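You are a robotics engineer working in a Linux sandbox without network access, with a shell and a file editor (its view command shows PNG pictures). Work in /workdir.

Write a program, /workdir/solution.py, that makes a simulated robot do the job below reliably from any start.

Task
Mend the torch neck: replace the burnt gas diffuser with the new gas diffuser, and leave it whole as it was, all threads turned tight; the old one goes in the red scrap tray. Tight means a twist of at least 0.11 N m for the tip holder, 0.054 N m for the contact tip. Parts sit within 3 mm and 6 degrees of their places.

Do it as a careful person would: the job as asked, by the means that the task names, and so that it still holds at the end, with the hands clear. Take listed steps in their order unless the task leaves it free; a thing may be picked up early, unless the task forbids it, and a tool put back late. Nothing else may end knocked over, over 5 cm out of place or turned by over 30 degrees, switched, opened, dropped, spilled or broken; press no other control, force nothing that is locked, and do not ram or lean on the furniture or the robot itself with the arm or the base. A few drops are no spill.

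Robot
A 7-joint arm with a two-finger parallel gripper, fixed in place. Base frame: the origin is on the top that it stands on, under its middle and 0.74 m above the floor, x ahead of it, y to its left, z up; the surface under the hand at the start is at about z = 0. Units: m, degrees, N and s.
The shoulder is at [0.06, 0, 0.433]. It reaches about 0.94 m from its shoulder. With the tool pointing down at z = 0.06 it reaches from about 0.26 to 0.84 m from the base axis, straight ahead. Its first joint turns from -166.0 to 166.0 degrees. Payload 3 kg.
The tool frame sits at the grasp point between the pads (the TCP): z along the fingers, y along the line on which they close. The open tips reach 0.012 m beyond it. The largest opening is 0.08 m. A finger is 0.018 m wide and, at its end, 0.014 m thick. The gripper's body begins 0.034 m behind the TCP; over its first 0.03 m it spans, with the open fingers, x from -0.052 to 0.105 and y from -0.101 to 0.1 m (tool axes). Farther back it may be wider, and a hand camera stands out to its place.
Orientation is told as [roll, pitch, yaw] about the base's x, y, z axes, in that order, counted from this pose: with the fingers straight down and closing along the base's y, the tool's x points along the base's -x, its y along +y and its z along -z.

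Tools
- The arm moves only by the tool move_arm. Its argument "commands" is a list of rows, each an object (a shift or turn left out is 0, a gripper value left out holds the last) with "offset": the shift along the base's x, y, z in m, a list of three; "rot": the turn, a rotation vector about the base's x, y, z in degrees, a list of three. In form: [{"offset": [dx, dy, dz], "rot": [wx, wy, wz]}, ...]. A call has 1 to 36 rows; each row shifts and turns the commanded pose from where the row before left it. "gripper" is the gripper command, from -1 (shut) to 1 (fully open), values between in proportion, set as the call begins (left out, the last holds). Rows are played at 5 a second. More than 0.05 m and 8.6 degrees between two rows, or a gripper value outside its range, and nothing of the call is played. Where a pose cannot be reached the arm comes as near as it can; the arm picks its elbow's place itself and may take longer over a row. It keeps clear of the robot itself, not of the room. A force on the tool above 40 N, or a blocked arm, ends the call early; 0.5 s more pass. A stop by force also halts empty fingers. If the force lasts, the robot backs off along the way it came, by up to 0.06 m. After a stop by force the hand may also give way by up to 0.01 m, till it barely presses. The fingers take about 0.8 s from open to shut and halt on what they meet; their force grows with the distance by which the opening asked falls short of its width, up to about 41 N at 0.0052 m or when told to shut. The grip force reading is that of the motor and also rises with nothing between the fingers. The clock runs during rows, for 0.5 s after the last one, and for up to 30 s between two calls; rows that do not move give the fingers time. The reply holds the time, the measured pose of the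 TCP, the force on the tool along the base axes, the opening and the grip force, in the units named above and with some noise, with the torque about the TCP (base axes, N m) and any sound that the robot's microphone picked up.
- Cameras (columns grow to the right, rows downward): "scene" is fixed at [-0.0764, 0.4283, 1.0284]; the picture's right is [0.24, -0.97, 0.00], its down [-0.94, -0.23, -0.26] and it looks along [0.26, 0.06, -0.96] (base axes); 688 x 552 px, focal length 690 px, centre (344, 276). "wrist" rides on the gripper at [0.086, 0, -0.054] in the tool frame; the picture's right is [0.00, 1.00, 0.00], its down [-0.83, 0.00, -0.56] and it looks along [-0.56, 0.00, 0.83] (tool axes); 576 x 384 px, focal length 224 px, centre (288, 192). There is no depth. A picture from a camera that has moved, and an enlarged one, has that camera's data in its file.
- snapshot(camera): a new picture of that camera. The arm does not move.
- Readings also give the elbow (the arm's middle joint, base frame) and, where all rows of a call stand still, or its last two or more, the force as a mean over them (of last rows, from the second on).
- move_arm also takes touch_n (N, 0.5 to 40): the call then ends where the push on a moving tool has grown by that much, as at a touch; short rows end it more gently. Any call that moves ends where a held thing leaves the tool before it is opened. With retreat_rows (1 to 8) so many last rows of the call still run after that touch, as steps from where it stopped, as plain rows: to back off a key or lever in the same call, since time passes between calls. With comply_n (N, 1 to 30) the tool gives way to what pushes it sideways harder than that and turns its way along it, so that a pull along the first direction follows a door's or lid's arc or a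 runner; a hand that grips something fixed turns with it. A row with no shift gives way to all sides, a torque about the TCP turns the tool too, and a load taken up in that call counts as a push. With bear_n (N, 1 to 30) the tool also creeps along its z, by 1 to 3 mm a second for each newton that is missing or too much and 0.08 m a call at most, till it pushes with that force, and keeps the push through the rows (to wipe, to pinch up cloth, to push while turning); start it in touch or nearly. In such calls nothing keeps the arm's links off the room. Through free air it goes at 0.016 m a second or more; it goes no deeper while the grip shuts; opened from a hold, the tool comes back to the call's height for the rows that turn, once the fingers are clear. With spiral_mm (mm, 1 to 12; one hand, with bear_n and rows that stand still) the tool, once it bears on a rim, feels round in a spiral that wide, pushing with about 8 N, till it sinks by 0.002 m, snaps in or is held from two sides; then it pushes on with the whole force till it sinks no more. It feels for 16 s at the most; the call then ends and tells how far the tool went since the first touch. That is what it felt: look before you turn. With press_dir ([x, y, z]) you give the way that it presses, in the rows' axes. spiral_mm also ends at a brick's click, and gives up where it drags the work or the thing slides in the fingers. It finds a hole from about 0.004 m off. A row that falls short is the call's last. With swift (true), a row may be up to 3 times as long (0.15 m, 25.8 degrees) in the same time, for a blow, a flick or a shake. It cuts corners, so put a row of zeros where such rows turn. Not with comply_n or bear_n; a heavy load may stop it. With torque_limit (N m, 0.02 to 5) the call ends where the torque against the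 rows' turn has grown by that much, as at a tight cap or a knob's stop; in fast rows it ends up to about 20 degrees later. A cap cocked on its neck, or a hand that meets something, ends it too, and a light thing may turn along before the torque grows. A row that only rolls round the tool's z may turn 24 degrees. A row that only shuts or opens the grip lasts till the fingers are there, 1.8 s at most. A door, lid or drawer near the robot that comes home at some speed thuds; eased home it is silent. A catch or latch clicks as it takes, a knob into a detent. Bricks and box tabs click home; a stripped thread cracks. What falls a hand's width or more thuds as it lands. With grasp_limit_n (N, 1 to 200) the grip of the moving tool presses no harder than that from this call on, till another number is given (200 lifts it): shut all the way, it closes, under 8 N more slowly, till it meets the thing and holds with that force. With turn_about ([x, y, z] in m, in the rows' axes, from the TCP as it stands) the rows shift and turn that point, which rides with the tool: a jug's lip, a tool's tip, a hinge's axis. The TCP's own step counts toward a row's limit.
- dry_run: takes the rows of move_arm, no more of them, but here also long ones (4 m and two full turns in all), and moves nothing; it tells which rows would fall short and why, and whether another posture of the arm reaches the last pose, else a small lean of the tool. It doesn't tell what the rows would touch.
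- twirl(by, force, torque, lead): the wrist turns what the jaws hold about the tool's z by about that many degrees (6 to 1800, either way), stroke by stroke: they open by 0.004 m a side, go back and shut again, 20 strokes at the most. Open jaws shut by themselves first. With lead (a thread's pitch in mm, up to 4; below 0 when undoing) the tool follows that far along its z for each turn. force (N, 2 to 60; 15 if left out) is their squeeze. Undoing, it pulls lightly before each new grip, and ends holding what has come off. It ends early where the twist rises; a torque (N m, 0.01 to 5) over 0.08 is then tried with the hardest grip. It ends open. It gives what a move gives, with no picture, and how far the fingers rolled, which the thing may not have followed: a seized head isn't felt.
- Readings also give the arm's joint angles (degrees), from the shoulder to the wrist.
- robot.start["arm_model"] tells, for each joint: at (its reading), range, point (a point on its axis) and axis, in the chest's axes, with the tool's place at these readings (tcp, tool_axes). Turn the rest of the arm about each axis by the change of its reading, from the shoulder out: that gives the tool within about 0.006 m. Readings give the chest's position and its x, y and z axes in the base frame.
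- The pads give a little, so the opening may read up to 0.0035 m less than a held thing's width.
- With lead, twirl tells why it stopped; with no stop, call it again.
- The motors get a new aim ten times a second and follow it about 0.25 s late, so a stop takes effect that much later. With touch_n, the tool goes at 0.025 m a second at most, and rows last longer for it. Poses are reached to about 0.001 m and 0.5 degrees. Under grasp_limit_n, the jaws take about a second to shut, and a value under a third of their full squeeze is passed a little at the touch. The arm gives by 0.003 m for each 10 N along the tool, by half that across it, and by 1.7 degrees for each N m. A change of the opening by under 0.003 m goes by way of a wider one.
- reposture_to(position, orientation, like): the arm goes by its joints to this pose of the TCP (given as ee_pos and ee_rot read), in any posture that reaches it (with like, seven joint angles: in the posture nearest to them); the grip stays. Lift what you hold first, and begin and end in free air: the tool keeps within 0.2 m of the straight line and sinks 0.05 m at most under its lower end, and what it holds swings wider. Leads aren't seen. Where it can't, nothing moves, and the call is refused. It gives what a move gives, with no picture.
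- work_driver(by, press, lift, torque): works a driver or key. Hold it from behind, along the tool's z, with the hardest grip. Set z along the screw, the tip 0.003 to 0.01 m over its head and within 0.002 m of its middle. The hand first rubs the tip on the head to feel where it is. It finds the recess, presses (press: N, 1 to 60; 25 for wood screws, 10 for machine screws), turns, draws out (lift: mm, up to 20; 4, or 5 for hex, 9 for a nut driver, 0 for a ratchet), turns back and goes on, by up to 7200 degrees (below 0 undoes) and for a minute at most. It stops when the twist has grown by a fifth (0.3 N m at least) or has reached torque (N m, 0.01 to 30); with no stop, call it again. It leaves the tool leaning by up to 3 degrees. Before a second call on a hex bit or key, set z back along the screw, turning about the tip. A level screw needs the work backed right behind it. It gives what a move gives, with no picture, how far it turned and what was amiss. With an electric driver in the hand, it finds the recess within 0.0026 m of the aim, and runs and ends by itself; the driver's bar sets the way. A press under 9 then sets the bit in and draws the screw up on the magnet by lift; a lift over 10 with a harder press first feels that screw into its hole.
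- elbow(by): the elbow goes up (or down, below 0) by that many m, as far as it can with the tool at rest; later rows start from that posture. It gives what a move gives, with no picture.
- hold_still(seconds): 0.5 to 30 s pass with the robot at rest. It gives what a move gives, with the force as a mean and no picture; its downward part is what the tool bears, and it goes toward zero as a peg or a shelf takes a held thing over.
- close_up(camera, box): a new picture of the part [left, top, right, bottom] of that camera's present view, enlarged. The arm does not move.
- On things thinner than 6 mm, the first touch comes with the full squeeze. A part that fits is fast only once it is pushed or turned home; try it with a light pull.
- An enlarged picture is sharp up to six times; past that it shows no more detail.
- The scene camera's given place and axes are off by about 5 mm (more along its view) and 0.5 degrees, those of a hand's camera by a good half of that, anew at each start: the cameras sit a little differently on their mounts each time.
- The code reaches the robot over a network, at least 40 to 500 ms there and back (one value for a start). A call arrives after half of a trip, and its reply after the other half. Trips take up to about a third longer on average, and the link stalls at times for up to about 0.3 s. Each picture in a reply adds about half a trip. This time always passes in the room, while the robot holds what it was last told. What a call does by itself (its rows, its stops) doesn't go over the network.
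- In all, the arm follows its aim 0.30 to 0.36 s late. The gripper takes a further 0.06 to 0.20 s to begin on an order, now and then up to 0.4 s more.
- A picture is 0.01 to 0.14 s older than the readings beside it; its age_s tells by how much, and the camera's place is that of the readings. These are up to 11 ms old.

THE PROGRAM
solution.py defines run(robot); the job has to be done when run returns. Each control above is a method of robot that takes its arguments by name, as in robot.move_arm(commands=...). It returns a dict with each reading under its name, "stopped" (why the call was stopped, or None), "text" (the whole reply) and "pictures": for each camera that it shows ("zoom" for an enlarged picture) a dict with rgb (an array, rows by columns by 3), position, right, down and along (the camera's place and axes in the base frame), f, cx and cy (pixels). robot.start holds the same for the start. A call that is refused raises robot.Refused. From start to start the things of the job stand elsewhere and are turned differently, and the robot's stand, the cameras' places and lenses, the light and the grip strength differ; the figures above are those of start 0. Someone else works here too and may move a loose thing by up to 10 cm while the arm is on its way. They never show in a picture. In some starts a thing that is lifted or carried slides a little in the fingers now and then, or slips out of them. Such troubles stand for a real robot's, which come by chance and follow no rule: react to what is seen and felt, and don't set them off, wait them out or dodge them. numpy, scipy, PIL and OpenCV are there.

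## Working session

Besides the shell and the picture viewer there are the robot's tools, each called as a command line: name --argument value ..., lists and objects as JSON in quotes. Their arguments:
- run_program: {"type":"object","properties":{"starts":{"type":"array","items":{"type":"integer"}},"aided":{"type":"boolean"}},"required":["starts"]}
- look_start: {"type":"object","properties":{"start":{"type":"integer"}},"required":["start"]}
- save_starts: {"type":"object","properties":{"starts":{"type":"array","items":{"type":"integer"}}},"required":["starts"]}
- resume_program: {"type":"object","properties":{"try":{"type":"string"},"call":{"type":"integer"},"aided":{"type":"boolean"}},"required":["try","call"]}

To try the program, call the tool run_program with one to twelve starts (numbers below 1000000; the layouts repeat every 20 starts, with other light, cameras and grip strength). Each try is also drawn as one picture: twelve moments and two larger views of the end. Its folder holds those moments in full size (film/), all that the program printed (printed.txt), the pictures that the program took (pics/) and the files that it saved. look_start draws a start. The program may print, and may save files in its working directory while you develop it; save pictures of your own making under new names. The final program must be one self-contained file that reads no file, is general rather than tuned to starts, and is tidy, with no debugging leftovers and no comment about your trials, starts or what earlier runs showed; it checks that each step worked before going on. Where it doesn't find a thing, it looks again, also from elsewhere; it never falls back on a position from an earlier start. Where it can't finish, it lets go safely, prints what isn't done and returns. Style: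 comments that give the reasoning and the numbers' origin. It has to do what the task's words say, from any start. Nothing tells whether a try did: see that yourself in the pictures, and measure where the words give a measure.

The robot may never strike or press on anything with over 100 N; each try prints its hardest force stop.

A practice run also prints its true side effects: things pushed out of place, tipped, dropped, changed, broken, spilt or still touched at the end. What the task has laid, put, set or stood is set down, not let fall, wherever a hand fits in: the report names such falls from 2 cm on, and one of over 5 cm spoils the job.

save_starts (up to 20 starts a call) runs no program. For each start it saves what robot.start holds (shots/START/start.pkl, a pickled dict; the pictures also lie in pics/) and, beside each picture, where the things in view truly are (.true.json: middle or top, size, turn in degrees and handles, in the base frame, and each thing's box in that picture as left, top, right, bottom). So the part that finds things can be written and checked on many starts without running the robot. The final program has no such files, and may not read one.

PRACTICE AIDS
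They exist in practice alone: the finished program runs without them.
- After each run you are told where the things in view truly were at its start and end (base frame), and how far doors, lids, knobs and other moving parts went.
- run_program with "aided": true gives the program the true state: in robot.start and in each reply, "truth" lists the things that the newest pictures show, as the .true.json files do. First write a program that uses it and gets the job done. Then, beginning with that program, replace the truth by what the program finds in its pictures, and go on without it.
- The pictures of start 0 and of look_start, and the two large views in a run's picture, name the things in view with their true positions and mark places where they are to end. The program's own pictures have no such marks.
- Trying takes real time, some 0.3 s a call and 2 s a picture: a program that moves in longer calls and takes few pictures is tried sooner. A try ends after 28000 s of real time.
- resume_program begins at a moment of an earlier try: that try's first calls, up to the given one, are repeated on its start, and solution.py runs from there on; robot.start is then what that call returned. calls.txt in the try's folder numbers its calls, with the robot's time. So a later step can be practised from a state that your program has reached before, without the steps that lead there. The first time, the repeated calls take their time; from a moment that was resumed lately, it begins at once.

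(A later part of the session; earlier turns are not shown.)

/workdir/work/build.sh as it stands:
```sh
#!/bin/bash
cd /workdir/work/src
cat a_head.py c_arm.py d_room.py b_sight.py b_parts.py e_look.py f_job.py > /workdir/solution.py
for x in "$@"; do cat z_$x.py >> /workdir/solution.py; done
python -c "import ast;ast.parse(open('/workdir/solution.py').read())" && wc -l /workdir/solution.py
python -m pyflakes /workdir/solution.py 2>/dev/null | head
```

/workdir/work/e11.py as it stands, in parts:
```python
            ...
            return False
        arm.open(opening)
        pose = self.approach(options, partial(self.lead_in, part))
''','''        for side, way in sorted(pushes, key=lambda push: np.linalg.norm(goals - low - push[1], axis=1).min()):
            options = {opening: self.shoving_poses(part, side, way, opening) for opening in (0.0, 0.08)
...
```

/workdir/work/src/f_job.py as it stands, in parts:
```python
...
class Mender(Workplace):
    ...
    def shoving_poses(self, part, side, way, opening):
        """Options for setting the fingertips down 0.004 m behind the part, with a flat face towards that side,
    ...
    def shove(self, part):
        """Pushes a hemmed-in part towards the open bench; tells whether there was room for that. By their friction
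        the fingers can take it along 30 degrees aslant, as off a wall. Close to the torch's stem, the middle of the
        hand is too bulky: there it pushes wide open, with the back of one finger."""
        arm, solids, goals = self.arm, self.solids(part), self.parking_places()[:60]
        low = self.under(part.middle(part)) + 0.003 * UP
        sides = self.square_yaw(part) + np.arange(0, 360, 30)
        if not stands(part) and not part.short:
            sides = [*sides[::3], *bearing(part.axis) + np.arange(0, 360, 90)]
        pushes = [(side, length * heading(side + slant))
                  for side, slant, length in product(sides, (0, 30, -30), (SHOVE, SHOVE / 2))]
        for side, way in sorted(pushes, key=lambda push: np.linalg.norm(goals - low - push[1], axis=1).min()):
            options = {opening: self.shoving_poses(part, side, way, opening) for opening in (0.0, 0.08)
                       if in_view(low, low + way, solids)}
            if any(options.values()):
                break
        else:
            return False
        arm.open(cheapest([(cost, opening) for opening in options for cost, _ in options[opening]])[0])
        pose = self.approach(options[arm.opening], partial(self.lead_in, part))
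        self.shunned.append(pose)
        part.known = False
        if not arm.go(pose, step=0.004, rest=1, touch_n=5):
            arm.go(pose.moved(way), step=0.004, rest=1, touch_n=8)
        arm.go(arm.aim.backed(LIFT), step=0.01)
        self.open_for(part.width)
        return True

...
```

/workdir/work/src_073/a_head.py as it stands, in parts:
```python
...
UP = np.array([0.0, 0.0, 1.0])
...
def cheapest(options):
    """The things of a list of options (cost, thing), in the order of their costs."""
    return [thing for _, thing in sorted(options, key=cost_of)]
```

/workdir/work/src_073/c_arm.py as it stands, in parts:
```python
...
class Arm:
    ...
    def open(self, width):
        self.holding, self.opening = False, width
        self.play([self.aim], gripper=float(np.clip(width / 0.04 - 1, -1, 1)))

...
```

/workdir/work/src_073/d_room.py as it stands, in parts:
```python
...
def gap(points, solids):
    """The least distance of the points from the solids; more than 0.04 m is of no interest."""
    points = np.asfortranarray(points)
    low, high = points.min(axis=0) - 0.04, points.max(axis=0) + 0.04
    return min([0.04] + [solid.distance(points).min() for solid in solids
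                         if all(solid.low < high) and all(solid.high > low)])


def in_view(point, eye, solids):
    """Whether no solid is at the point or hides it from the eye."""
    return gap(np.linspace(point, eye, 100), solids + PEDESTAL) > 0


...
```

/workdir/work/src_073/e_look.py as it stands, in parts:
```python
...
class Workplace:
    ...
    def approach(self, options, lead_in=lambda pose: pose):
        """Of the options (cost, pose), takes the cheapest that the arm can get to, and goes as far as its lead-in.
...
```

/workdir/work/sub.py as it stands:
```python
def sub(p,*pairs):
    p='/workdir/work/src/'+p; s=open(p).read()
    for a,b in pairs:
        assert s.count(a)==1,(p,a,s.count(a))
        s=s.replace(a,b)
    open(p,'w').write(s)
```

```bash
cd /workdir/work/src && cat e_look.py
```

```text
# ---------------------------------------------------------------- knowing what is where

# The hand's camera looks 34 degrees off the fingers: with that lean it looks straight down.
CAMERA_LEAN = 34.0
# From 0.44 m it takes in 1.1 by 0.7 m of bench, and the fingers pass 0.12 m over the leaflet.
OVERVIEW_HEIGHT = 0.44
# With a part's top this far beyond the TCP, all of it shows above the fingers.
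VIEW_GAP = 0.045
# Enlarged, a part matches by 0.5 (shiny, and lying on what it mirrors) to 0.8, and clutter by under 0.4.
GOOD_MATCH, SURE_MATCH = 0.45, 0.65
# Twelve overviews show all the bench in reach twice over. If some more have led to no grip, the part is gone.
MOST_OVERVIEWS = 16
# The burnt diffuser's grey level is under 95, the new one's over 130 even in the shade.
PALE = 112
# Costs rank the hand's poses, about one for a degree of lean or skew. These are for a grip after which the part has
# to be set down and taken anew, for a pose that is blind or has led to trouble, and for a grip that cannot stand
# the part up.
AWKWARD, DOUBTFUL, CLUMSY = 20, 50, 100


class Workplace:
    """The robot's knowledge of the bench, and its ways of looking and of getting about."""

    def __init__(self, robot):
        self.robot, self.arm = robot, Arm(robot)
        self.parts = self.nozzle, self.holder, self.ring, self.burnt, self.new = torch_parts()
        self.held = self.hold = None
        self.places = {}
        self.overviews = []
        self.goal, self.shunned = self.arm.aim, []
        self.camera = (np.array(robot.start['pictures']['wrist']['position']) - self.arm.p) @ self.arm.axes
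        self.camera_error = np.zeros(3)

    @property
    def torch(self):
        return at_height(self.places[TORCH], 0.0)

    @property
    def load(self):
        """The held part's points in tool axes."""
        return self.held.points(self.hold) if self.held else np.zeros((0, 3))

    def covers(self, slab, places):
        """Which of these places lie over the slab."""
        if slab.fixture not in self.places:
            return np.zeros(np.shape(places)[:-1], bool)
        pose = self.places[slab.fixture]
        local = (places[..., :2] - pose[:2]) @ spin(pose[2])[:2, :2]
        return ((slab.low[:2] < local) & (local < slab.high[:2])).all(axis=-1)

    def floor(self, places):
        """The height on which a part at these places rests: the bench's, or a slab's."""
        return np.max([slab.high[2] * self.covers(slab, places) for slab in SLABS], axis=0)

    def under(self, point):
        return at_height(point, self.floor(point))

    def over_torch(self, point, within=0.02):
        return np.linalg.norm((point - self.torch)[:2]) < within and point[2] > 0.07

    def on_torch(self, part):
        return part.known and self.over_torch(part.foot)

    def in_tray(self, part):
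        return self.covers(TRAY_FLOOR, part.middle(part))

    def on_bench(self, part):
        return part.known and not self.on_torch(part) and not self.in_tray(part)

    def square_yaw(self, part):
        """The yaw of the big thing nearest to the part: beside that, a hand that is square to it fits best."""
        nearest = min(self.places, key=lambda fixture: gap(part.points(part), fixture.solids(self.places[fixture])))
        return self.places[nearest][2]

    def solids(self, without=None):
        solids = [solid for fixture, pose in self.places.items() for solid in fixture.solids(pose)]
        return solids + [Solid(part.points(part)) for part in self.parts if part.known and part is not without]

    # ---- getting about

    def go_to_first(self, poses, lead_in=lambda pose: pose):
        """Goes to the lead-in of the first of these poses that room and joints allow; gives that pose, or None."""
        arm, solids = self.arm, self.solids()
        arm.raise_elbow()
        for pose in poses:
            path = route(arm, lead_in(pose), solids, self.load)
            if path and arm.can_play(path + line(path[-1], pose)):
                self.goal = pose
                arm.arrive(path)
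                return pose
        return None

    def swing_up(self):
        """A wrist that has turned over soon comes to its stop. It turns back as the fingers swing outwards past the
        forearm and in again; tells whether the hand got up that way."""
        arm, solids, upright = self.arm, self.solids(), Pose(self.arm.p, self.arm.aim.yaw)
        ahead, left, _ = heading(bearing(upright.p - SHOULDER) - upright.yaw)
        for lean in range(30, 61, 2):
            out = upright._replace(pitch=-lean * ahead, roll=lean * left)
            path = line(arm.aim, out) + line(out, upright) + line(upright, upright.at_height(OVERVIEW_HEIGHT))
            if min(hand_gap(pose, solids) for pose in path) > 0.005 and arm.can_play(path):
                arm.play(path)
                return True
        return False

    def rise(self):
        """Goes straight up; or, if a joint's stop is in the way, upright, turning and outwards."""
        top = self.arm.aim.at_height(max(self.arm.p[2], OVERVIEW_HEIGHT))
        others = [Pose(top.p + out * heading(bearing(top.p)), top.yaw + turn)
                  for out, turn in product((0, 0.1, -0.1), (0, 60, -60))]
        if not (self.go_to_first(map(within_reach, [top] + others)) or self.swing_up()):
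            raise Trouble('the hand cannot get up')

    def straighten(self, point):
        """Brings the hand high up on the way to that point, with the elbow upright. Where the forearm is hooked
        behind the robot's post, the joints find a way only by a place close to the shoulder and off to one side."""
        arm = self.arm
        goal = within_reach(Pose(0.4 * heading(bearing(point)) + OVERVIEW_HEIGHT * UP, bearing(point)))
        self.rise()
        now = bearing(arm.p - SHOULDER)
        for swing in (40, -40, 70, -70):
            if arm.reposture(goal):
                return
            arm.reposture(Pose(at_height(SHOULDER + 0.265 * heading(now + swing), 0.6), goal.yaw))
        arm.reposture(goal)

    def approach(self, options, lead_in=lambda pose: pose):
        """Of the options (cost, pose), takes the cheapest that the arm can get to, and goes as far as its lead-in.
        If the joints allow none from here, the arm first straightens its posture, high over the bench; with no
        load to risk up there, it does so whenever it is twisted."""
        poses = cheapest([(cost + DOUBTFUL * self.mishaps_at(pose), pose) for cost, pose in options])[:60]
        pose = self.go_to_first(poses, lead_in) if self.held or not self.arm.twisted else None
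        if poses and not pose:
            self.straighten(poses[0].p)
            pose = self.go_to_first(poses, lead_in)
        if not pose:
            raise Trouble('the hand cannot get there')
        return pose

    def mishaps_at(self, pose):
        return sum(pose.resembles(old) for old in self.shunned)

    def turning_cost(self, yaw):
        return abs(yaw - self.arm.aim.yaw) / 50

    # ---- taking pictures

    def hand_picture(self, data):
        """A picture of the hand's camera, in which the empty fingers and the palm are masked."""
        arm = self.arm
        fingers = finger_points(arm.width)
        hand = [fingers[fingers[:, 1] > 0], fingers[fingers[:, 1] < 0], box((-0.05, 0.02), (-0.1, 0.1), (-0.04,))]
        return Picture(data, arm.axes @ self.camera_error, [points @ arm.axes.T + arm.p for points in hand])

    def snap(self):
        return self.hand_picture(self.robot.snapshot(camera='wrist')['pictures']['wrist'])

    def enlarge(self, wide, point, reach):
        """The surroundings of a point in the present view, enlarged; past six times there is no more detail."""
        half = np.clip(reach * wide.focal / np.linalg.norm(point - wide.eye), wide.size[1] / 12, wide.size[1] / 2 - 1)
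        middle = np.clip(wide.pixels(point), half, wide.size - half)
        corners = [int(value) for value in (*(middle - half), *(middle + half))]
        return self.hand_picture(self.robot.close_up(camera='wrist', box=corners)['pictures']['zoom'])

    def overview(self, point, turn=0.0):
        """A picture straight down on that point, or from as near as the arm's reach and the wall allow, with the
        hand turned by about so much from its present yaw."""
        options, solids = [], self.solids()
        for yaw, share in product(yaws_like(0, point, 15), (1.0, 0.75, 0.5)):
            wanted = Pose(at_height(point, OVERVIEW_HEIGHT), yaw, CAMERA_LEAN)
            wanted = wanted.moved(-wanted.axes @ self.camera)
            pose = within_reach(wanted.moved((share - 1) * at_height(point - self.arm.p, 0)))
            miss = abs(abs(wrap(yaw - self.arm.aim.yaw)) - turn) / 50 + 20 * np.linalg.norm(pose.p - wanted.p)
            if hand_gap(pose, solids) > 0.03:
                options.append((miss + self.turning_cost(yaw) / 10, pose))
        self.approach(options)
        return self.snap()

    def overviews_round(self, middle):
        """Overviews with their places: over that point both ways round, as the fingers hide a part of each picture,
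        and then from its four sides."""
        sides = [(middle + 0.2 * heading(bearing(middle) + angle), 0) for angle in (180, 0, 90, 270)]
        for point, turn in [(middle, 0), (middle, 150)] + sides:
            yield self.overview(point, turn), point

    # ---- the survey

    def find_torch(self):
        """The scene camera gives a first guess unless the arm is in its way; the hand's camera has to confirm it."""
        ahead = bearing(self.arm.p)
        for turn in (0, 0, -45, 45, -90, 90):
            scene = Picture(self.robot.snapshot(camera='scene')['pictures']['scene'])
            guess, score = TORCH.find([scene], np.zeros(3), 0.9)
            point = at_height(guess, 0) if score > 0.3 and turn == 0 else 0.35 * heading(ahead + turn)
            self.straighten(point)
            pose, score = TORCH.find([self.overview(point)], point, 0.6)
            if score > 0.4:
                return pose
        raise Failure('the torch is not to be seen')

    def survey(self):
        """Finds torch, tray, rack and leaflet. Seen whole, each scores over 0.4 a picture; look-alikes under 0.15."""
        self.overviews, self.camera_error = [], np.zeros(3)
        self.places[TORCH] = self.find_torch()
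        for picture, _ in self.overviews_round(self.torch):
            self.overviews.append((picture, self.arm.axes))
            for fixture in (TORCH, TRAY, RACK, LEAFLET) if len(self.overviews) > 1 else ():
                pose, score = fixture.find([picture for picture, _ in self.overviews], self.torch, 0.6)
                if score > 0.3:
                    self.places[fixture] = pose
            if len(self.places) == 4 and len(self.overviews) > 1:
                break
        if TRAY not in self.places:
            raise Failure('the scrap tray is not to be seen')
        self.nozzle.rests(at_height(self.torch, self.nozzle.seat))
        self.calibrate()
        for part in self.parts[:4]:
            part.rests(at_height(self.torch, part.seat))
        self.new.foot = self.torch
        return True

    def calibrate(self):
        """Looks at the nozzle from three sides. The camera's error turns with the hand and the torch does not,
        which tells both; the nozzle's size in the pictures tells the error in height."""
        nozzle, looks = self.nozzle, []
        for turn in (-45, 45, 135, 0, 90, 180):
            self.approach([(0, Pose(nozzle.foot + (nozzle.height + VIEW_GAP) * UP, bearing(self.torch) + turn))])
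            picture = self.enlarge(self.snap(), nozzle.foot + 0.065 * UP, 0.05)
            seen = nozzle.fit_freely(picture, nozzle.fit_resting(picture, nozzle.foot, 0.02, level(nozzle.seat)).foot)
            if seen.score > GOOD_MATCH:
                looks.append((picture, self.arm.axes, seen.foot))
            if len(looks) == 3:
                break
        else:
            raise Trouble('the nozzle is not to be seen on the torch')
        height = np.mean([foot[2] for _, _, foot in looks])
        feet = np.array([nozzle.fit_resting(picture, foot, 0.003, level(height)).foot for picture, _, foot in looks])
        system = np.vstack([np.hstack([np.eye(3)[:, :2], -axes]) for _, axes, _ in looks])
        answer = np.linalg.lstsq(system, (feet - nozzle.seat * UP).ravel(), rcond=None)[0]
        self.camera_error = answer[2:]
        for picture, axes in self.overviews:
            picture.eye += axes @ self.camera_error
        for fixture, pose in self.places.items():
            self.places[fixture], _ = fixture.refine([picture for picture, _ in self.overviews], [pose])
        self.places[TORCH][:2] = answer[:2]

    # ---- looking for parts

    def look_at_torch(self, part):
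        """Sees whether that part is on the torch, and how high; a second look is from another side."""
        top = max(STEM_TOP, part.seat + part.height)
        for turn in (0, 90):
            self.approach([(abs(abs(yaw - self.arm.aim.yaw) - turn), Pose(at_height(self.torch, top + VIEW_GAP), yaw))
                           for yaw in yaws_like(self.arm.aim.yaw, self.torch, 30)])
            middle = at_height(self.torch, part.seat + part.height * 0.65)
            # Up and down the stem, and 0.0015 m to either side for the camera's error.
            tries = box(np.linspace(-0.0015, 0.0015, 7), np.arange(part.seat - 0.02, top, 0.0002))
            feet = self.torch + tries @ [self.arm.axes[:, 1], UP]
            scores = part.match(self.enlarge(self.snap(), middle, 0.03 + part.height / 4), feet, UP, 2.0)
            foot = at_height(self.torch, feet[scores.argmax(), 2])
            # The stem hides some of the outline. Lower than its seat, the outline has only found the part beneath.
            if scores.max() > 0.4 and foot[2] > part.seat - 0.003:
                part.rests(foot)
                return True
        part.known = False
        return False

    def doubts(self, part, wide, picture, seen):
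        """Counts the reasons to doubt a sighting. The rack's labels, the steel clamp and the big things' edges look
        like lying parts, but the brass holder is tan and the others have no such colour all over. Ring and diffuser
        are alike but for their height, and the two diffusers but for their shade. One close look may miss a part,
        but hardly two."""
        lying, middle = not stands(seen), part.middle(seen)
        twin = (self.new if part is self.ring else self.ring).fit_resting(picture, middle, 0.005, self.floor, lying)
        shares = part.colour_shares(wide, seen)
        if part is self.holder:
            like_clutter = shares['tan'] < 0.4
        else:
            like_clutter = sum(shares.values()) > 0.9 or self.covers(CLAMP, middle)
        return sum([lying and (like_clutter or self.covers(BOARD, middle)),
                    part.short and twin.score > seen.score + 0.03,
                    part is (self.burnt if part.brightness(picture, seen) > PALE else self.new),
                    sum(np.linalg.norm(middle - place) < 0.015 for place in part.missed_at) > 1])

    def recognise(self, part, wide, places):
        """Enlarges these places in turn until the part is seen for sure, and gives the best sighting. One doubt
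        takes a sure sighting down to a good one."""
        sightings, solids = [], self.solids(part)
        for place in places:
            picture = self.enlarge(wide, place + part.height / 2 * UP, 0.027 + part.height / 2)
            fits = [part.fit_resting(picture, place, 0.012 + lying * part.height / 10, self.floor, lying)
                    for lying in (False, True)]
            if not part.short and gap(part.points(fits[1]), solids) < 0.01:
                # It may lean on what is beside it. That freedom alone gains up to 0.04.
                leaning = part.fit_leaning(picture, fits[1], self.floor)
                fits.append(leaning._replace(score=leaning.score - 0.04))
            for seen in fits:
                if seen.score > GOOD_MATCH and in_view(part.middle(seen), picture.eye, solids):
                    doubts = self.doubts(part, wide, picture, seen)
                    sightings.append(seen._replace(score=seen.score - doubts * (SURE_MATCH - GOOD_MATCH)))
            if best_of(sightings).score > SURE_MATCH:
                break
        return best_of(sightings)

    def likely_places(self, part, wide, middle):
        """The likeliest places in a wide picture, on the bench and the slabs. So that clutter crowds nothing out, there
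        are three each for the part standing and lying: within 0.2 m of the middle, beyond, on rack and on clamp."""
        places, solids = patch(middle, 0.5, 0.003), self.solids(part)
        ground = wide.at(wide.near('bench', 12), np.column_stack([places, np.zeros(len(places))]))
        places = places[(ground > 0.5) | (self.floor(places) > 0)]
        racked, clamped = self.covers(BOARD, places), self.covers(CLAMP, places)
        near, low = np.linalg.norm(places - middle[:2], axis=1) < 0.2, ~racked & ~clamped
        for lying, some in product((False, True), (near & low, racked, ~near & low, clamped)):
            yield from islice((place for place in part.suspects(wide, places[some], self.floor, lying)
                               if in_view(place + part.radius * UP, wide.eye, solids)), 3)

    def look_closely(self, part):
        """Looks, from where the hand is, at where the part should be; tells whether it is seen there."""
        seen = self.recognise(part, self.snap(), [self.under(part.middle(part))])
        if seen.score > GOOD_MATCH:
            part.rests(seen.foot, seen.axis)
        else:
            part.known = False
            part.missed_at.append(part.middle(part))
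        return part.known

    def follow_loose_things(self, picture):
        """Tray and leaflet may have been moved; one picture that shows them well tells their places to 0.003 m."""
        for fixture in {TRAY, LEAFLET} & set(self.places):
            pose, score = fixture.find([picture], self.places[fixture], 0.2)
            if score > 0.3:
                self.places[fixture] = pose

    def search(self, part):
        """Looks for a part on the torch, if it may have fallen there, then from above its last place and above the
        torch. The more pictures have shown nothing better, the weaker a sighting will do."""
        last, sightings = part.foot, []
        for middle in (last, self.torch):
            # The hand travels up to 0.15 m before a slip stops it.
            if self.over_torch(last, 0.15) and self.look_at_torch(part):
                return True
            for number, (wide, point) in enumerate(self.overviews_round(at_height(middle, 0.0))):
                part.searches += 1
                if part.searches > MOST_OVERVIEWS:
                    raise Failure(f'the {part.name} is not to be got back')
                self.follow_loose_things(wide)
                sightings.append(self.recognise(part, wide, self.likely_places(part, wide, point)))
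                seen = best_of(sightings)
                if seen.score > max(SURE_MATCH - 0.07 * number, GOOD_MATCH):
                    part.rests(seen.foot, seen.axis)
                    return True
        raise Failure(f'the {part.name} is not to be seen')
```

```bash
cd /workdir/work/src && cat b_sight.py b_parts.py
```

```text
# ---------------------------------------------------------------- pictures

class Picture:
    """A picture with its camera. The offset corrects the camera's place; the hand's hulls mark what it hides."""

    def __init__(self, data, offset=0.0, hand=()):
        self.eye = np.array(data['position'], float) + offset
        self.basis = np.array([data['right'], data['down'], data['along']], float)
        self.focal = data['f']
        self.centre = np.array([data['cx'], data['cy']]) - 0.5
        # Logarithms turn light and colour cast into constants; the 6 keeps the grain of dark places down.
        self.log = np.log(np.asarray(data['rgb'], np.float32) + 6)
        self.size = np.array(self.log.shape[1::-1])
        self.visible = np.ones(self.log.shape[:2], np.float32)
        for points in hand:
            cv2.fillConvexPoly(self.visible, cv2.convexHull(self.pixels(points).round().astype(np.int32)), 0.0)
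        self.edge_fields = {}

    def pixels(self, points):
        local = (points - self.eye) @ self.basis.T
        return self.centre + self.focal * local[..., :2] / np.maximum(local[..., 2:], 0.005)

    def read(self, image, pixels):
        """The image's values at these pixels, 0 beyond its border."""
        flat = np.resize(pixels.astype(np.float32), (pixels.size // 2000 + 1, 1000, 2))
        values = cv2.remap(image, flat, None, cv2.INTER_LINEAR).reshape(-1, *image.shape[2:])
        return values[:pixels.size // 2].reshape(*pixels.shape[:-1], *image.shape[2:])

    def at(self, image, points):
        return self.read(image, self.pixels(points))

    @cached_property
    def colours(self):
        """Masks of the things' colours, told from the bench's own green so that light and cast drop out."""
        red, green, blue = cv2.split(cv2.GaussianBlur(self.log, (0, 0), 0.7))
        tints = np.dstack([red - green, blue - green, (red + green + blue) / 3])
        # A cast trades red for blue and leaves their sum, which is about -0.14 on the bench and 0 on grey things.
        greenish = (abs(tints[..., 0] + tints[..., 1] + 0.15) < 0.06) & (abs(tints[..., 0] - tints[..., 1]) < 0.35)
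        red, blue, light = cv2.split(tints - (np.median(tints[greenish], axis=0) if greenish.any() else 0))
        # Measured (red, blue): plate (-0.3, 0.14), rack (0.27, -0.28), tray (1.2, 0.05), paper (0.12, 0.02).
        # Each bound lies about halfway between such a colour and its neighbour's.
        masks = {'teal': (red < -0.13) & (blue > 0.06) & (blue < 0.3) & (blue < -0.75 * red),
                 'tan': (red > 0.15) & (red < 0.5) & (blue < -0.14),
                 'red': (red > 0.55) & (blue > -0.15),
                 'white': (abs(red - 0.13) < 0.1) & (abs(blue - 0.02) < 0.11) & (light > 0.2),
                 'bench': (abs(red) < 0.08) & (abs(blue) < 0.07) & (red + blue < 0.08) & (abs(light + 0.1) < 0.5)}
        # The rack's labels count as rack: they are up to 19 pixels long.
        filled = cv2.morphologyEx(masks['tan'].astype(np.uint8), cv2.MORPH_CLOSE, np.ones((19, 19)))
        masks['tan'] |= (filled > 0) & ~masks['bench']
        return {name: mask * self.visible for name, mask in masks.items()}

    def near(self, colour, pixels):
        """A mask of the places within so many pixels of that colour."""
        return cv2.dilate(self.colours[colour], np.ones((2 * int(pixels) + 1,) * 2))

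    @cached_property
    def specks(self):
        """A mask of what is small and stands out from its surroundings by 15 % in some colour."""
        grey = (self.log * 45).astype(np.uint8)
        odd = cv2.absdiff(grey, cv2.medianBlur(grey, 31)).max(axis=2) > 0.15 * 45
        return cv2.morphologyEx(odd * self.visible, cv2.MORPH_CLOSE, np.ones((9, 9)))

    @cached_property
    def roughness(self):
        """Fine texture, from 0 to 1: about 0.7 on an enlarged knurl and 0.25 on smooth metal."""
        grey = self.log.mean(axis=2)
        fine = abs(cv2.GaussianBlur(grey, (0, 0), 0.5) - cv2.GaussianBlur(grey, (0, 0), 1))
        fine = cv2.GaussianBlur(fine, (0, 0), 2)
        return fine / (fine + 0.02) * self.visible

    def edges(self, blur):
        """The edges as vectors at twice their angle, so that dark-to-light and light-to-dark count alike.
        Their length nears 1 for steps of well over 8 % in brightness."""
        blur = round(max(blur, 0.6), 1)
        if blur not in self.edge_fields:
            down, right = np.gradient(cv2.GaussianBlur(self.log, (0, 0), blur), axis=(0, 1))
            field = np.dstack([(right ** 2 - down ** 2).mean(axis=2), (2 * right * down).mean(axis=2)])
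            field *= 2 * np.pi * (blur ** 2 + 0.5)
            step = np.sqrt(np.linalg.norm(field, axis=2)) + 1e-6
            self.edge_fields[blur] = field * (self.visible / (step * (step + 0.08)))[..., None]
        return self.edge_fields[blur]


def climb(score, seeds, steps, rounds=9):
    """The best-scoring pose near the seeds: the best are tried a step to each side, ever fewer of them and with
    ever smaller steps. The score also gets the step's share of the first, to blur by."""
    around = np.array(list(product((0, -1, 1), repeat=len(steps)))) * np.array(steps)
    poses = np.asarray(seeds, float)
    for share in 0.65 ** np.arange(rounds + 1):
        values = np.concatenate([score(poses[i:i + 3000], share) for i in range(0, len(poses), 3000)])
        best = poses[np.argsort(-values)[:4 + int(60 * share ** 2)]]
        poses = np.unique((best[:, None] + around * share).reshape(-1, len(steps)), axis=0)
    return best[0], float(values.max())


def patch(middle, reach, step):
    """Level places (x, y) that fill a circle."""
    line = np.arange(-(reach // step), reach // step + 1) * step
    places = np.stack(np.meshgrid(line, line), axis=-1).reshape(-1, 2)
    return places[np.linalg.norm(places, axis=1) <= reach] + middle[:2]


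def with_yaws(places, step):
    yaws = np.arange(0, 360, step)
    return np.column_stack([np.repeat(places, len(yaws), axis=0), np.tile(yaws, len(places))])


# ---------------------------------------------------------------- the things on the bench

STEM_TOP = 0.136


def rim(xs, ys, z, out):
    """Points along a level rectangle's sides, that much outside of it."""
    (x0, x1), (y0, y1) = xs, ys
    return np.vstack([grid(xs, (y, y), (z, z), (x1 - x0) / 12) for y in (y0 - out, y1 + out)] +
                     [grid((x, x), ys, (z, z), (y1 - y0) / 8) for x in (x0 - out, x1 + out)])


def sloped(points):
    """Lays level points onto the leaflet's face, which rises 0.26 m over 0.147 m."""
    return np.column_stack([points[:, 0], np.outer(points[:, 1], unit(np.array([0.147, 0.26])))])


class Fixture:
    """A thing known by a coloured rectangular face; all sizes are measured in the pictures."""

    def __init__(self, colour, xs, ys, heights, bodies, lay=lambda points: points, marks=None):
        self.colour, self.bodies, self.marks = colour, bodies, marks
        self.step = min(np.ptp(ys) / 6, 0.03)
        self.inside, self.outside = (
            lay(np.vstack([rim(xs, ys, z, side * self.step * 0.5 ** i) for z in heights for i in range(4)]))
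            for side in (-1, 1))
        self.middle = self.inside.mean(axis=0)

    def score(self, pictures, poses, share):
        """For the share of the outline where the colour ends; against, where it goes on or bench lies inside."""
        def world(points):
            level = (points[:, 0] + 1j * points[:, 1]) * np.exp(1j * np.radians(poses[:, 2:]))
            return np.dstack([level.real + poses[:, :1], level.imag + poses[:, 1:2], 0 * level.real + points[:, 2]])

        inside, outside = world(self.inside), world(self.outside)
        total = 0.0
        for picture in pictures:
            own, pale, bench = (picture.colours[name] for name in (self.colour, 'white', 'bench'))
            within = picture.at(np.dstack([own, bench]), inside)
            beyond = picture.at(picture.visible - np.maximum(1.5 * own, pale), outside)
            outline = (within[..., 0] * beyond).mean(axis=1)
            if self.marks:
                colour, points = self.marks
                outline *= 0.2 + 0.8 * picture.at(picture.near(colour, 2 + 12 * share), world(points)).mean(axis=1)
            total += outline - within[..., 1].mean(axis=1) / 4
        return total

    def refine(self, pictures, seeds):
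        return climb(partial(self.score, pictures), seeds, [self.step, self.step, 6.0], 10)

    def find(self, pictures, middle, reach):
        """Place and yaw of the best match within reach, and its score: up to about 1 for each picture."""
        places = patch(middle, reach, self.step)
        points = np.column_stack([places, np.full(len(places), self.middle[2])])
        seen = sum(picture.at(picture.near(self.colour, 15), points) for picture in pictures)
        seeds = with_yaws(places[seen > 0.5], 10)
        if not len(seeds):
            return None, 0.0
        shift = complex(*self.middle[:2]) * np.exp(1j * np.radians(seeds[:, 2]))
        return self.refine(pictures, seeds - np.column_stack([shift.real, shift.imag, 0 * shift.real]))

    def solids(self, pose):
        return [Solid(placed(body, pose, pose[2])) for body in self.bodies]


# The torch's frame has its origin under the upright stem and x towards the clamp, whose top is white. Its bodies
# are plate, clamp, neck (level, then rising), collar, seat and stem, and the wall, along which it is screwed down.
TORCH = Fixture('teal', (-0.0405, 0.1375), (-0.044, 0.044), [0.006],
                [box((-0.0405, 0.1375), (-0.044, 0.044), (0, 0.008)),
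                 box((0.054, 0.092), (-0.027, 0.027), (0, 0.046)),
                 box((0.092, 0.147), (-0.018, 0.018), (0, 0.046)),
                 box((0.01, 0.054), (-0.01, 0.01), (0.017, 0.042)),
                 np.vstack([box((0.002, 0.03), (-0.01, 0.01), (0.03,)), box((-0.012, 0.012), (-0.01, 0.01), (0.066,))]),
                 box((-0.013, 0.013), (-0.013, 0.013), (0.066, 0.084)),
                 box((-0.009, 0.009), (-0.009, 0.009), (0.084, 0.1)),
                 box((-0.005, 0.005), (-0.005, 0.005), (0.1, STEM_TOP)),
                 box((-1.0, 1.0), (-0.6, -0.465), (0, 1.2))],
                marks=('white', grid((0.058, 0.083), (-0.02, 0.02), (0.055, 0.055))))
RACK = Fixture('tan', (-0.145, 0.145), (-0.035, 0.035), [0.014], [box((-0.145, 0.145), (-0.035, 0.035), (0, 0.014))])
TRAY = Fixture('red', (-0.065, 0.065), (-0.048, 0.048), [0.0, 0.03],
               [box((x, x + 0.005), (-0.048, 0.048), (0, 0.03)) for x in (-0.065, 0.06)] +
               [box((-0.065, 0.065), (y, y + 0.005), (0, 0.03)) for y in (-0.048, 0.043)])
# Floor and wall are as pale as the leaflet, but lack its teal drawings.
LEAFLET = Fixture('white', (-0.21, 0.21), (0.0, 0.3), [0.0],
                  [np.vstack([box((-0.21, 0.21), (0, 0.193), (0,)), box((-0.21, 0.21), (0.14, 0.153), (0.265,))])],
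                  sloped, ('teal', sloped(np.vstack([box((0.12, 0.155, 0.19), (0.052, 0.085), (0,)),
                                                     [(0.065, 0.042, 0), (-0.127, 0.188, 0)]]))))

# The boxes on whose level tops a part may rest, each with the thing that it belongs to and two opposite corners.
Slab = namedtuple('Slab', 'fixture low high')
SLABS = TRAY_FLOOR, PLATE, BOARD, CLAMP = [
    Slab(fixture, corners.min(axis=0), corners.max(axis=0))
    for fixture, corners in ((TRAY, box((-0.065, 0.065), (-0.048, 0.048), (0, 0.004))), (TORCH, TORCH.bodies[0]),
                             (RACK, RACK.bodies[0]), (TORCH, TORCH.bodies[1]))]


# ---------------------------------------------------------------- the torch's parts

Sighting = namedtuple('Sighting', 'score foot axis')


class Hold(namedtuple('Hold', 'foot axis')):
    """A held part's foot and axis, in tool axes."""

    @property
    def lean(self):
        """The tool's pitch at which the part is upright; it lies level at a pitch of 90 degrees less."""
        return float(np.degrees(np.arctan2(self.axis[0], -self.axis[2])))


def stands(pose):
    return pose.axis[2] > 0.9


def best_of(sightings):
    return max(sightings, key=lambda seen: seen.score, default=Sighting(0.0, None, UP))


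def level(height):
    """A floor of one height."""
    return lambda places: np.full(len(places), height)


class Part:
    """A turned part. Its profile is a list of (radius, height over its foot), as measured in enlarged pictures;
    seat is its foot's height on the torch, grip the TCP's height over its foot, width what the jaws then read.
    Lying, it is gripped at one of the lying_grips from its foot, best at the first; set down with up to steady
    degrees of tilt, it rights itself. Knurl is the two heights between which it is knurled.
    Foot and axis tell where it rests or, while that is not known, where it was last."""

    def __init__(self, name, profile, bores, seat, grip, width, lying_grips, steady, knurl=None):
        self.name, self.seat, self.grip, self.width = name, seat, grip, width
        self.lying_grips, self.steady, self.knurl = lying_grips, steady, knurl
        self.radius, self.height = np.max(profile, axis=0)
        self.short = self.height < 0.03
        self.known, self.foot, self.axis = False, None, UP
        # Since it was last gripped: the overviews searched for it, and the places where a close look did not show it.
        self.searches, self.missed_at = 0, []
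        # Samples along the sides: radius, height, slope, length, left or right.
        flanks = []
        for (r0, z0), (r1, z1) in zip(profile, profile[1:]):
            count = int(np.ceil((z1 - z0) / 0.004))
            flanks += [(r0 + (r1 - r0) * share, z0 + (z1 - z0) * share, (r1 - r0) / (z1 - z0), (z1 - z0) / count, side)
                       for share in (np.arange(count) + 0.5) / count for side in (-1, 1)]
        self.flanks = np.array(flanks).T
        # Samples round the end faces: radius, height, angle, the way the face looks, whether it is a bore.
        circles = [(*profile[0], -1, 0), (*profile[-1], 1, 0), (bores[0], 0, -1, 1), (bores[1], self.height, 1, 1)]
        self.circles = np.array([(r, z, angle, facing, bore) for r, z, facing, bore in circles if r
                                 for angle in np.linspace(-np.pi, np.pi, 20, endpoint=False) + np.pi / 20]).T

    def rests(self, foot, axis=UP):
        self.known, self.foot, self.axis = True, foot, axis

    def middle(self, pose):
        """The part's middle for anything that has a foot and an axis: itself, a sighting or a hold."""
        return pose.foot + self.height / 2 * pose.axis

    def points(self, pose):
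        """Points on a cylinder round the part."""
        across = unit(np.cross(pose.axis, (0.6, 0.8, 0.01)))
        circle = [np.cos(a) * across + np.sin(a) * np.cross(pose.axis, across) for a in np.arange(8) * np.pi / 4]
        return np.array([pose.foot + z * pose.axis + self.radius * out for out in circle
                         for z in np.linspace(0, self.height, 2 + int(self.height / 0.015))])

    def span(self, axes):
        """The opening that the part takes up between jaws with these axes; they meet 0.04 m of its length at most."""
        along = min(abs(self.axis @ axes[:, 1]), 1)
        return round(self.width * np.sqrt(1 - along ** 2) + min(self.height, 0.04) * along, 3)

    def hold_in(self, tcp, axes):
        """How the part comes to sit in jaws that shut there: they centre it and turn it square to them, while
        along their faces it stays where it is."""
        axis, along = unit(self.axis @ axes * [1, 0, 1]), (tcp - self.foot) @ self.axis
        return Hold((self.foot + along * self.axis - tcp) @ axes * [1, 0, 1] - along * axis, axis)

    def outline(self, feet, axes, eye):
        """For each pose, the part's edges as seen from the eye: short strokes (middles, vectors), none if hidden."""
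        high = ((eye - feet) * axes).sum(axis=1, keepdims=True)
        aside = eye - feet - high * axes
        far = np.linalg.norm(aside, axis=1, keepdims=True) + 1e-9
        frame = np.stack([aside / far, np.cross(axes, aside / far), axes], axis=1)
        # A side shows as an edge where its tangent plane passes through the eye.
        r, z, slope, length, side = self.flanks
        cos = (r + slope * (high - z)) / far
        sin = side * np.sqrt(np.clip(1 - cos ** 2, 0, 1))
        middles = [np.dstack([r * cos, r * sin, z + 0 * cos])]
        strokes = [np.dstack([slope * cos, slope * sin, 1 + 0 * cos]) * (length * (abs(cos) < 1))[..., None]]
        r, z, angle, facing, bore = self.circles
        cos, sin = np.cos(angle), np.sin(angle)
        shown = (facing * (high - z) > 0.2 * far) | ((bore == 0) & (cos * far > r))
        middles.append(np.column_stack([r * cos, r * sin, z]) + 0 * far[..., None])
        strokes.append(np.column_stack([-sin, cos, 0 * r]) * (r * np.pi / 10 * shown)[..., None])
        return feet[:, None] + np.hstack(middles) @ frame, np.hstack(strokes) @ frame

    def match(self, picture, feet, axes, blur):
        """How well the picture's edges run along the outline: about 0 on average, 0.5 to 0.8 on the part."""
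        middles, strokes = self.outline(feet, axes + 0 * feet, picture.eye)
        pixels = picture.pixels(middles)
        strokes = (picture.pixels(middles + strokes) - pixels) @ np.array([1, 1j])
        length = abs(strokes) + 1e-9
        edges = picture.read(picture.edges(blur), pixels) @ np.array([1, 1j])
        # End on, the holder's outline is just its tip, which any hole would match: three widths count at the least.
        least = 6 * self.radius * picture.focal / np.linalg.norm(feet - picture.eye, axis=1)
        return -(edges.conj() * strokes ** 2 / length).real.sum(axis=1) / np.maximum(length.sum(axis=1), least)

    def match_knurl(self, picture, feet, axes):
        """How much rougher the picture is on the knurled band than before and behind it. A lying part needs that,
        as its shiny sides mirror the bench and its ends are much alike."""
        if not self.knurl:
            return 0.0
        low, high = self.knurl
        heights = low - 0.004, low + 0.002, (low + high) / 2, high - 0.002, high + 0.004
        z, angle = box(heights, np.linspace(-1, 1, 5)).T
        side = unit(np.cross(axes, picture.eye - feet))
        local = np.column_stack([self.radius * np.sin(angle), self.radius * np.cos(angle), z])
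        rough = picture.at(picture.roughness, feet[:, None] + local @ np.stack([side, np.cross(side, axes), axes], 1))
        on_band = (low < z) & (z < high)
        return (rough[:, on_band].mean(axis=1) - rough[:, ~on_band].mean(axis=1)) * (axes[:, 2] < 0.9)

    def fit(self, picture, posed, seeds, steps, handicap=lambda poses: 0.0):
        """The best match near the seeds; posed turns an array of them into feet and axes. The picture is blurred by
        0.0012 m at first, so that no edge falls between two seeds, and by 0.00025 m in the end."""
        scale = picture.focal / np.linalg.norm(posed(seeds[:1])[0] + self.height / 2 * UP - picture.eye)

        def score(poses, share):
            feet, axes = posed(poses)
            outline = self.match(picture, feet, axes, scale * max(0.0012 * share, 0.00025))
            return outline + self.match_knurl(picture, feet, axes) / 2 - handicap(poses)

        best, value = climb(score, seeds, steps)
        (foot,), (axis,) = posed(best[None])
        return Sighting(value, foot, axis)

    def resting(self, floor, poses):
        """Feet and axes for poses on the floor: (x, y) stands, (x, y, yaw) lies with its middle there."""
        places = np.column_stack([poses[:, :2], floor(poses[:, :2])])
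        if poses.shape[1] == 2:
            return places, UP + 0 * places
        axes = np.column_stack([np.cos(np.radians(poses[:, 2])), np.sin(np.radians(poses[:, 2])), 0 * poses[:, 2]])
        return places + self.radius * UP - axes * self.height / 2, axes

    def fit_resting(self, picture, middle, reach, floor, lying=False):
        """The best match within reach of that place, standing or lying on the floor (a height for each place)."""
        seeds, steps = patch(middle, reach, 0.002), [0.002, 0.002]
        if lying:
            # In one step of turn, the part's ends move by under 0.005 m.
            turn = 180 / round(self.height / 0.003 + 6)
            seeds, steps = with_yaws(patch(middle, reach, 0.003), turn), [0.003, 0.003, turn]
        return self.fit(picture, partial(self.resting, floor), seeds, steps)

    def fit_leaning(self, picture, seen, floor):
        """The best match near a lying sighting, with one end propped up. The middle rises along its line of sight,
        where the picture has shown it."""
        middle = self.middle(seen)
        ray = (picture.eye - middle) / (picture.eye - middle)[2]

        def posed(poses):
            axes = Rotation.from_euler('yz', poses[:, 2:], degrees=True).apply([1, 0, 0])
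            half = self.height / 2 * axes
            middles = middle + poses[:, :2] @ np.eye(3)[:2]
            heights = floor(middles - np.sign(half[:, 2:]) * half) + self.radius + abs(half[:, 2])
            return middles + np.outer(heights - middle[2], ray) - half, axes

        shifts = (-0.004, 0, 0.004)
        seeds = box(shifts, shifts, range(-40, 41, 8), bearing(seen.axis) + np.arange(-15, 16, 5))
        return self.fit(picture, posed, seeds, [0.002, 0.002, 4, 3])

    def fit_freely(self, picture, foot):
        """The best upright match near a fair guess, with the distance from the camera free too: the size tells it."""
        ray = unit(foot + self.height * UP - picture.eye)
        across = unit(np.cross(ray, picture.basis[1]))
        ways = np.array([across, np.cross(ray, across), ray])
        return self.fit(picture, lambda shifts: (foot + shifts @ ways, UP + 0 * shifts), np.zeros((1, 3)),
                        [0.001, 0.001, 0.005])

    def fit_held(self, picture, tcp, frame, hold):
        """The best match in the jaws. They let the part slide along its axis, and a long one swing about their
        closing line and cock by its taper of 6 degrees; a little play along that line takes up the camera's error."""
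        along = hold.foot @ hold.axis

        def posed(poses):
            axes = Rotation.from_euler('yx', poses[:, 2:], degrees=True).apply(hold.axis)
            feet = hold.foot - along * hold.axis + (along - poses[:, :1]) * axes + poses[:, 1:2] * [0, 1, 0]
            return tcp + feet @ frame.T, axes @ frame.T

        slides = np.arange(-0.002, along + self.height + FINGER_REACH, 0.002)
        if self.short:
            return self.fit(picture, posed, box(slides, (0,), (0,), (0,)), [0.0015, 0.0006, 0, 0])
        # A swing goes along the camera's view and shows little: 10 degrees of it have to gain 0.02, the match's noise.
        return self.fit(picture, posed, box(slides, (0,), range(-40, 41, 4), (-4, 0, 4)), [0.0015, 0.0006, 3, 1.5],
                        lambda poses: 0.002 * abs(poses[:, 2]))

    def suspects(self, picture, places, floor, lying):
        """Of these places, those that look most like the part in a wide picture, each 0.02 m from the others."""
        tops = np.column_stack([places, floor(places) + (self.radius if lying else self.height)])
        poses = places[picture.at(picture.specks, tops) > 0.5]
        if lying:
            poses = with_yaws(poses, 20 if self.short else 10)
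        scores = np.concatenate([[]] + [self.match(picture, *self.resting(floor, poses[first:first + 3000]), 0.8)
                                        for first in range(0, len(poses), 3000)])
        # A few pixels wide, a part still scores over 0.3.
        while scores.max(initial=0) > 0.3:
            place = poses[scores.argmax(), :2]
            yield at_height(place, floor(place[None])[0])
            scores[np.linalg.norm(poses[:, :2] - place, axis=1) < 0.02] = 0

    def brightness(self, picture, seen):
        """The grey level that a quarter of the part exceeds in the picture."""
        inner = 0.8 * self.points(seen) + 0.2 * self.middle(seen)
        return np.exp(np.percentile(picture.at(picture.log, inner).mean(axis=1), 75))

    def colour_shares(self, picture, seen):
        """How much of the part's core shows each of the big things' colours."""
        core = (self.points(seen) + self.middle(seen)) / 2
        return {colour: picture.at(mask, core).mean() for colour, mask in picture.colours.items()}


def torch_parts():
    """Nozzle, tip holder with its contact tip, spatter ring, burnt diffuser, new diffuser. The fingertips stay
    0.0025 m clear of what a short part stands on, and the palm 0.006 m clear of a long part's top. The steady tilt
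    is about half of that at which the part would topple."""
    nozzle = [(0.0133, 0.0), (0.0133, 0.069), (0.0105, 0.097)]
    holder = [(0.0086, 0.0), (0.0086, 0.023), (0.0058, 0.026), (0.0058, 0.047), (0.003, 0.0532)]
    ring = [(0.0095, 0.0), (0.0095, 0.0086), (0.0088, 0.0092)]
    diffuser = [(0.0094, 0.0), (0.0094, 0.0158)]
    return (Part('nozzle', nozzle, (0.0105, 0.0082), 0.084, 0.070, 0.0263, (0.068, 0.055, 0.04, 0.025, 0.01, 0.085), 5,
                 knurl=(0.008, 0.024)),
            Part('tip holder', holder, (0.005, 0), 0.125, 0.026, 0.0168, (0.043, 0.016, 0.005, 0.036, 0.05), 10),
            Part('spatter ring', ring, (0.0072, 0.0072), 0.116, 0.0145, 0.018, (0.0045,), 30),
            Part('burnt diffuser', diffuser, (0.007, 0.007), 0.1, 0.0145, 0.018, (0.008,), 25),
            Part('new diffuser', diffuser, (0.007, 0.007), 0.1, 0.0145, 0.018, (0.008,), 25))
```

```bash
cd /workdir/work && cat src/z_resume.py src/z_beside.py src/z_drops.py; cat sub.py; cat t_dead.py
```

```text
STATES={2: {'err': [-3.742416380314972e-05, 8.082938026297497e-05, -0.00220606731909773], 'places': {'teal': [0.5493190353430597, 0.18919936079736194, 179.0289625], 'red': [0.379123965446955, 0.2798817115073979, 38.962105381949215], 'tan': [0.7813360023733692, 0.19137379779777558, -0.37386487054687534], 'white': [0.5579691469859832, 0.3893958132404608, 0.27467179843749956]}, 'parts': {'nozzle': [[0.5488262668756141, 0.029160203241402612, 0.0], [0.0, 0.0, 1.0]], 'tip holder': [[0.6879275356604396, 0.08910004040193373, 0.0], [0.0, 0.0, 1.0]], 'burnt diffuser': [[0.5493190353430597, 0.18919936079736194, 0.1], [0.0, 0.0, 1.0]], 'new diffuser': [[0.8151640353430597, 0.18317931517236194, 0.014], [0.0, 0.0, 1.0]]}, 'name': 'spatter ring'}, 18: {'err': [0.0024055388922426374, -0.0003373926501985859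, -0.004255669032354978], 'places': {'teal': [0.5509934091703728, 0.20941950434200798, 0.46780721742187537], 'red': [0.8159174908400111, 0.2244497609737599, 141.83587883929687], 'tan': [0.3190086604324557, 0.20811756851627622, 359.53191541070703], 'white': [0.5218450331569208, 0.03598830027481497, 196.3941336734375]}, 'parts': {'nozzle': [[0.5545033956646832, 0.36826112256634913, 0.0], [0.0, 0.0, 1.0]], 'tip holder': [[0.39225604927173724, 0.3889451560660986, 0.0], [0.0, 0.0, 1.0]], 'spatter ring': [[0.49221004238697685, 0.10845693210477055, 0.0], [0.0, 0.0, 1.0]], 'burnt diffuser': [[0.8143869509354263, 0.225049504058241, 0.004], [0.0, 0.0, 1.0]]}, 'name': 'new diffuser'}}
def run(robot):
    spy=Spy(robot); st=STATES[WHICH]
    spy.start=dict(robot.start); spy.start['pictures']=robot.snapshot(camera='wrist')['pictures']
    J=Mender(spy); J.camera_error=np.array(st['err'])
    J.places={f:np.array(st['places'][f.colour]) for f in (TORCH,TRAY,RACK,LEAFLET)}
    for p in J.parts:
        if p.name in st['parts']: p.rests(*map(np.array,st['parts'][p.name]))
        else: p.foot=J.torch; part=p
    J.arm.open(.03)
    for picture,_ in islice(J.overviews_round(J.torch),2): J.overviews.append((picture,J.arm.axes))
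    try: J.persist(lambda: J.bring(part,J.park) and stands(part)); print('recovered')
    except Failure as f: print('LOST',f)
WHICH=18


def beside(J,other,rng):
    part,arm=J.held,J.arm
    O=[]
    for a in range(0,360,30):
        place=at_height(other.foot+(other.radius+part.radius+rng.uniform(.002,.012))*heading(a),0)
        O+=J.settings(place,[0],rng.uniform(0,10))
    J.lower(J.approach(O,lambda p:p.moved(LIFT*UP)))
    return True
def run(robot):
    spy=Spy(robot); J=Mender(spy); rng=np.random.default_rng(); out='all recovered'
    try:
        J.persist(J.survey); J.persist(partial(J.search,J.new))
        J.persist(partial(J.bring,J.new,J.park))
        for k in range(2):
            J.persist(partial(J.bring,J.nozzle,partial(beside,J,J.new,rng)))
            J.new.known=False; say('   PUT')
            J.persist(lambda: J.bring(J.new,J.park) and stands(J.new))
    except Failure as f: out=f"LOST {f}"
    print(out)


def plan_drops(robot):
    P={0:[.3072,.3082],1:[.2758,.3528],2:[.4763,.0849],3:[.0582,.5182],4:[.4325,.22],5:[.1014,.4023],6:[.0394,.5178],7:[.3983,.2508],8:[-.2262,.3423],9:[.4283,-.2212],10:[.1897,.5065],11:[.1504,.4386],12:[.3416,.3428],13:[.3488,.4159],14:[.0892,.5258],15:[.3444,.2504],16:[.4313,.1018],17:[.2648,.3657],18:[.4796,.0733],19:[.3958,.1589]}
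    n=min(P,key=lambda k:np.linalg.norm(np.subtract(P[k],robot.start['ee_pos'][:2])))
    N,H,R,B,W='nozzle','tip holder','spatter ring','burnt diffuser','new diffuser'
    plans=[[(N,'park',.5),(W,'thread_on',.4)],[(H,'park',.4),(R,'thread_on',.5)],[(R,'park',.3),(N,'thread_on',.6)],[(B,'scrap',.5),(H,'thread_on',.6)],
           [(N,'park',.25),(B,'scrap',.2)],[(W,'thread_on',.7),(H,'park',.7)]]
    say('layout',n,plans[n%6]); return list(plans[n%6])
def sub(p,*pairs):
    p='/workdir/work/src/'+p; s=open(p).read()
    for a,b in pairs:
        assert s.count(a)==1,(p,a,s.count(a))
        s=s.replace(a,b)
    open(p,'w').write(s)
import sys,pickle,time; sys.path.insert(0,'/workdir')
from solution import *
from multiprocessing import Pool
class R: start=pickle.load(open('/workdir/shots/13/start.pkl','rb'))
def one(a):
    T,x,y=a
    J=Mender(R); J.places[TORCH]=np.array(T); p=J.ring
    J.burnt.rests(at_height(J.torch,.1))
    p.rests(placed(np.array([[x,y,.008]]),T,T[2])[0])
    if J.all_grasps(p): return 'g'
    low=J.under(p.foot)+.003*UP; S=J.solids(p)
    for op in (0.,.08):
        for side,slant,L in product(T[2]+np.arange(0,360,30),(0,30,-30),(SHOVE,SHOVE/2)):
            way=L*heading(side+slant)
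            if in_view(low,low+way,S) and J.shoving_poses(p,side,way,op): return 'o' if op else 's'
    return '#'
xs=np.arange(-.024,.031,.006); ys=np.arange(-.024,.025,.008)
with Pool() as P:
    for T in ([.55,.19,180.],[.19,.45,90.]):
        r=P.map(one,[(T,x,y) for y in ys for x in xs]); print(T)
        for i,y in enumerate(ys): print(f'{y:6.3f}',' '.join(r[i*len(xs):(i+1)*len(xs)]))
```

```bash
cd /workdir/work && cat > e12.py <<'E'
from sub import sub
sub('f_job.py',
("""        for side, way in sorted(pushes, key=lambda push: np.linalg.norm(goals - low - push[1], axis=1).min()):
            options = {opening: self.shoving_poses(part, side, way, opening) for opening in (0.0, 0.08)
                       if in_view(low, low + way, solids)}
            if any(options.values()):
                break
""","""        # Best is an end with room for the palm, which begins 0.034 m up; next, one that is near a parking place.
        pushes = cheapest([(np.linalg.norm(goals - low - way, axis=1).min() - 3 * gap([low + way + 0.034 * UP], solids),
                            (side, way)) for side, way in pushes if in_view(low, low + way, solids)])
        for (side, way), opening in product(pushes, (0.0, 0.08)):
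            options = self.shoving_poses(part, side, way, opening)
            if options:
                break
"""),
("""        arm.open(cheapest([(cost, opening) for opening in options for cost, _ in options[opening]])[0])
        pose = self.approach(options[arm.opening], partial(self.lead_in, part))
""","""        arm.open(opening)
        pose = self.approach(options, partial(self.lead_in, part))
"""))
E
python e12.py && ./build.sh dev resume; tail -1 src/z_resume.py; ls /workdir | head -30; ls /workdir/tries 2>/dev/null | tail -5
```

```text
1918 /workdir/solution.py
WHICH=18
pics
runs
shots
solution.py
start0
work
```

resume_program --try "073_start18" --call 238

```text
start 18: the program ran to its end; ended at 632 s after 117 calls; force stops 0; side effects: none; picture: runs/076_start18/film.png
truly, at the start (base frame, m): new gas diffuser middle [0.41, 0.231, 0.022], turned 0.0 degrees; contact tip middle [0.55, 0.21, 0.161], turned 180.0 degrees; gas nozzle middle [0.55, 0.21, 0.133], turned 180.0 degrees; red scrap tray top [0.815, 0.226, 0.004], turned 143.0 degrees; leaflet middle [0.548, -0.053, 0.133], turned -163.0 degrees
truly, at the end (base frame, m): new gas diffuser middle [0.272, 0.313, 0.008], turned 160.0 degrees; spatter ring middle [0.492, 0.109, 0.005], turned 38.0 degrees; tip holder middle [0.392, 0.39, 0.013], turned 58.0 degrees; contact tip middle [0.392, 0.39, 0.036], turned 58.0 degrees; gas nozzle middle [0.554, 0.369, 0.049], turned -62.0 degrees; burnt gas diffuser middle [0.814, 0.225, 0.012], turned 133.0 degrees; red scrap tray top [0.815, 0.226, 0.004], turned 143.0 degrees
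recovered
```

```bash
cd /workdir/work && sed -i 's/^WHICH=18/WHICH=2/' src/z_resume.py && ./build.sh dev resume; grep -v '^   ' ../runs/076_start18/printed.txt | tail -20; ls ../runs/076_start18
```

```text
1918 /workdir/solution.py
recovered
calls.txt
film
film.png
joints.txt
log.json
pics
printed.txt
solution.py
trace.txt
```

resume_program --try "073_start2" --call 158

```text
start 2: the program ran to its end; ended at 376 s after 84 calls; force stops 0; side effects: none; picture: runs/077_start2/film.png
truly, at the start (base frame, m): new gas diffuser middle [0.817, 0.187, 0.022], turned -7.0 degrees; gas nozzle middle [0.55, 0.19, 0.133], turned 0.0 degrees; red scrap tray top [0.38, 0.278, 0.004], turned 39.0 degrees
truly, at the end (base frame, m): new gas diffuser middle [0.817, 0.187, 0.022], turned -7.0 degrees; spatter ring middle [0.562, 0.21, 0.013], turned -18.0 degrees; tip holder middle [0.69, 0.09, 0.013], turned -141.0 degrees; contact tip middle [0.69, 0.09, 0.036], turned -141.0 degrees; gas nozzle middle [0.549, 0.03, 0.049], turned -42.0 degrees; burnt gas diffuser middle [0.55, 0.189, 0.108], turned -1.0 degrees; red scrap tray top [0.38, 0.278, 0.004], turned 39.0 degrees
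Trying again: the hand cannot get there.
Trying again: the hand cannot get there.
Trying again: the hand cannot get there.
Trying again: the hand cannot get there.
LOST the hand cannot get there
```

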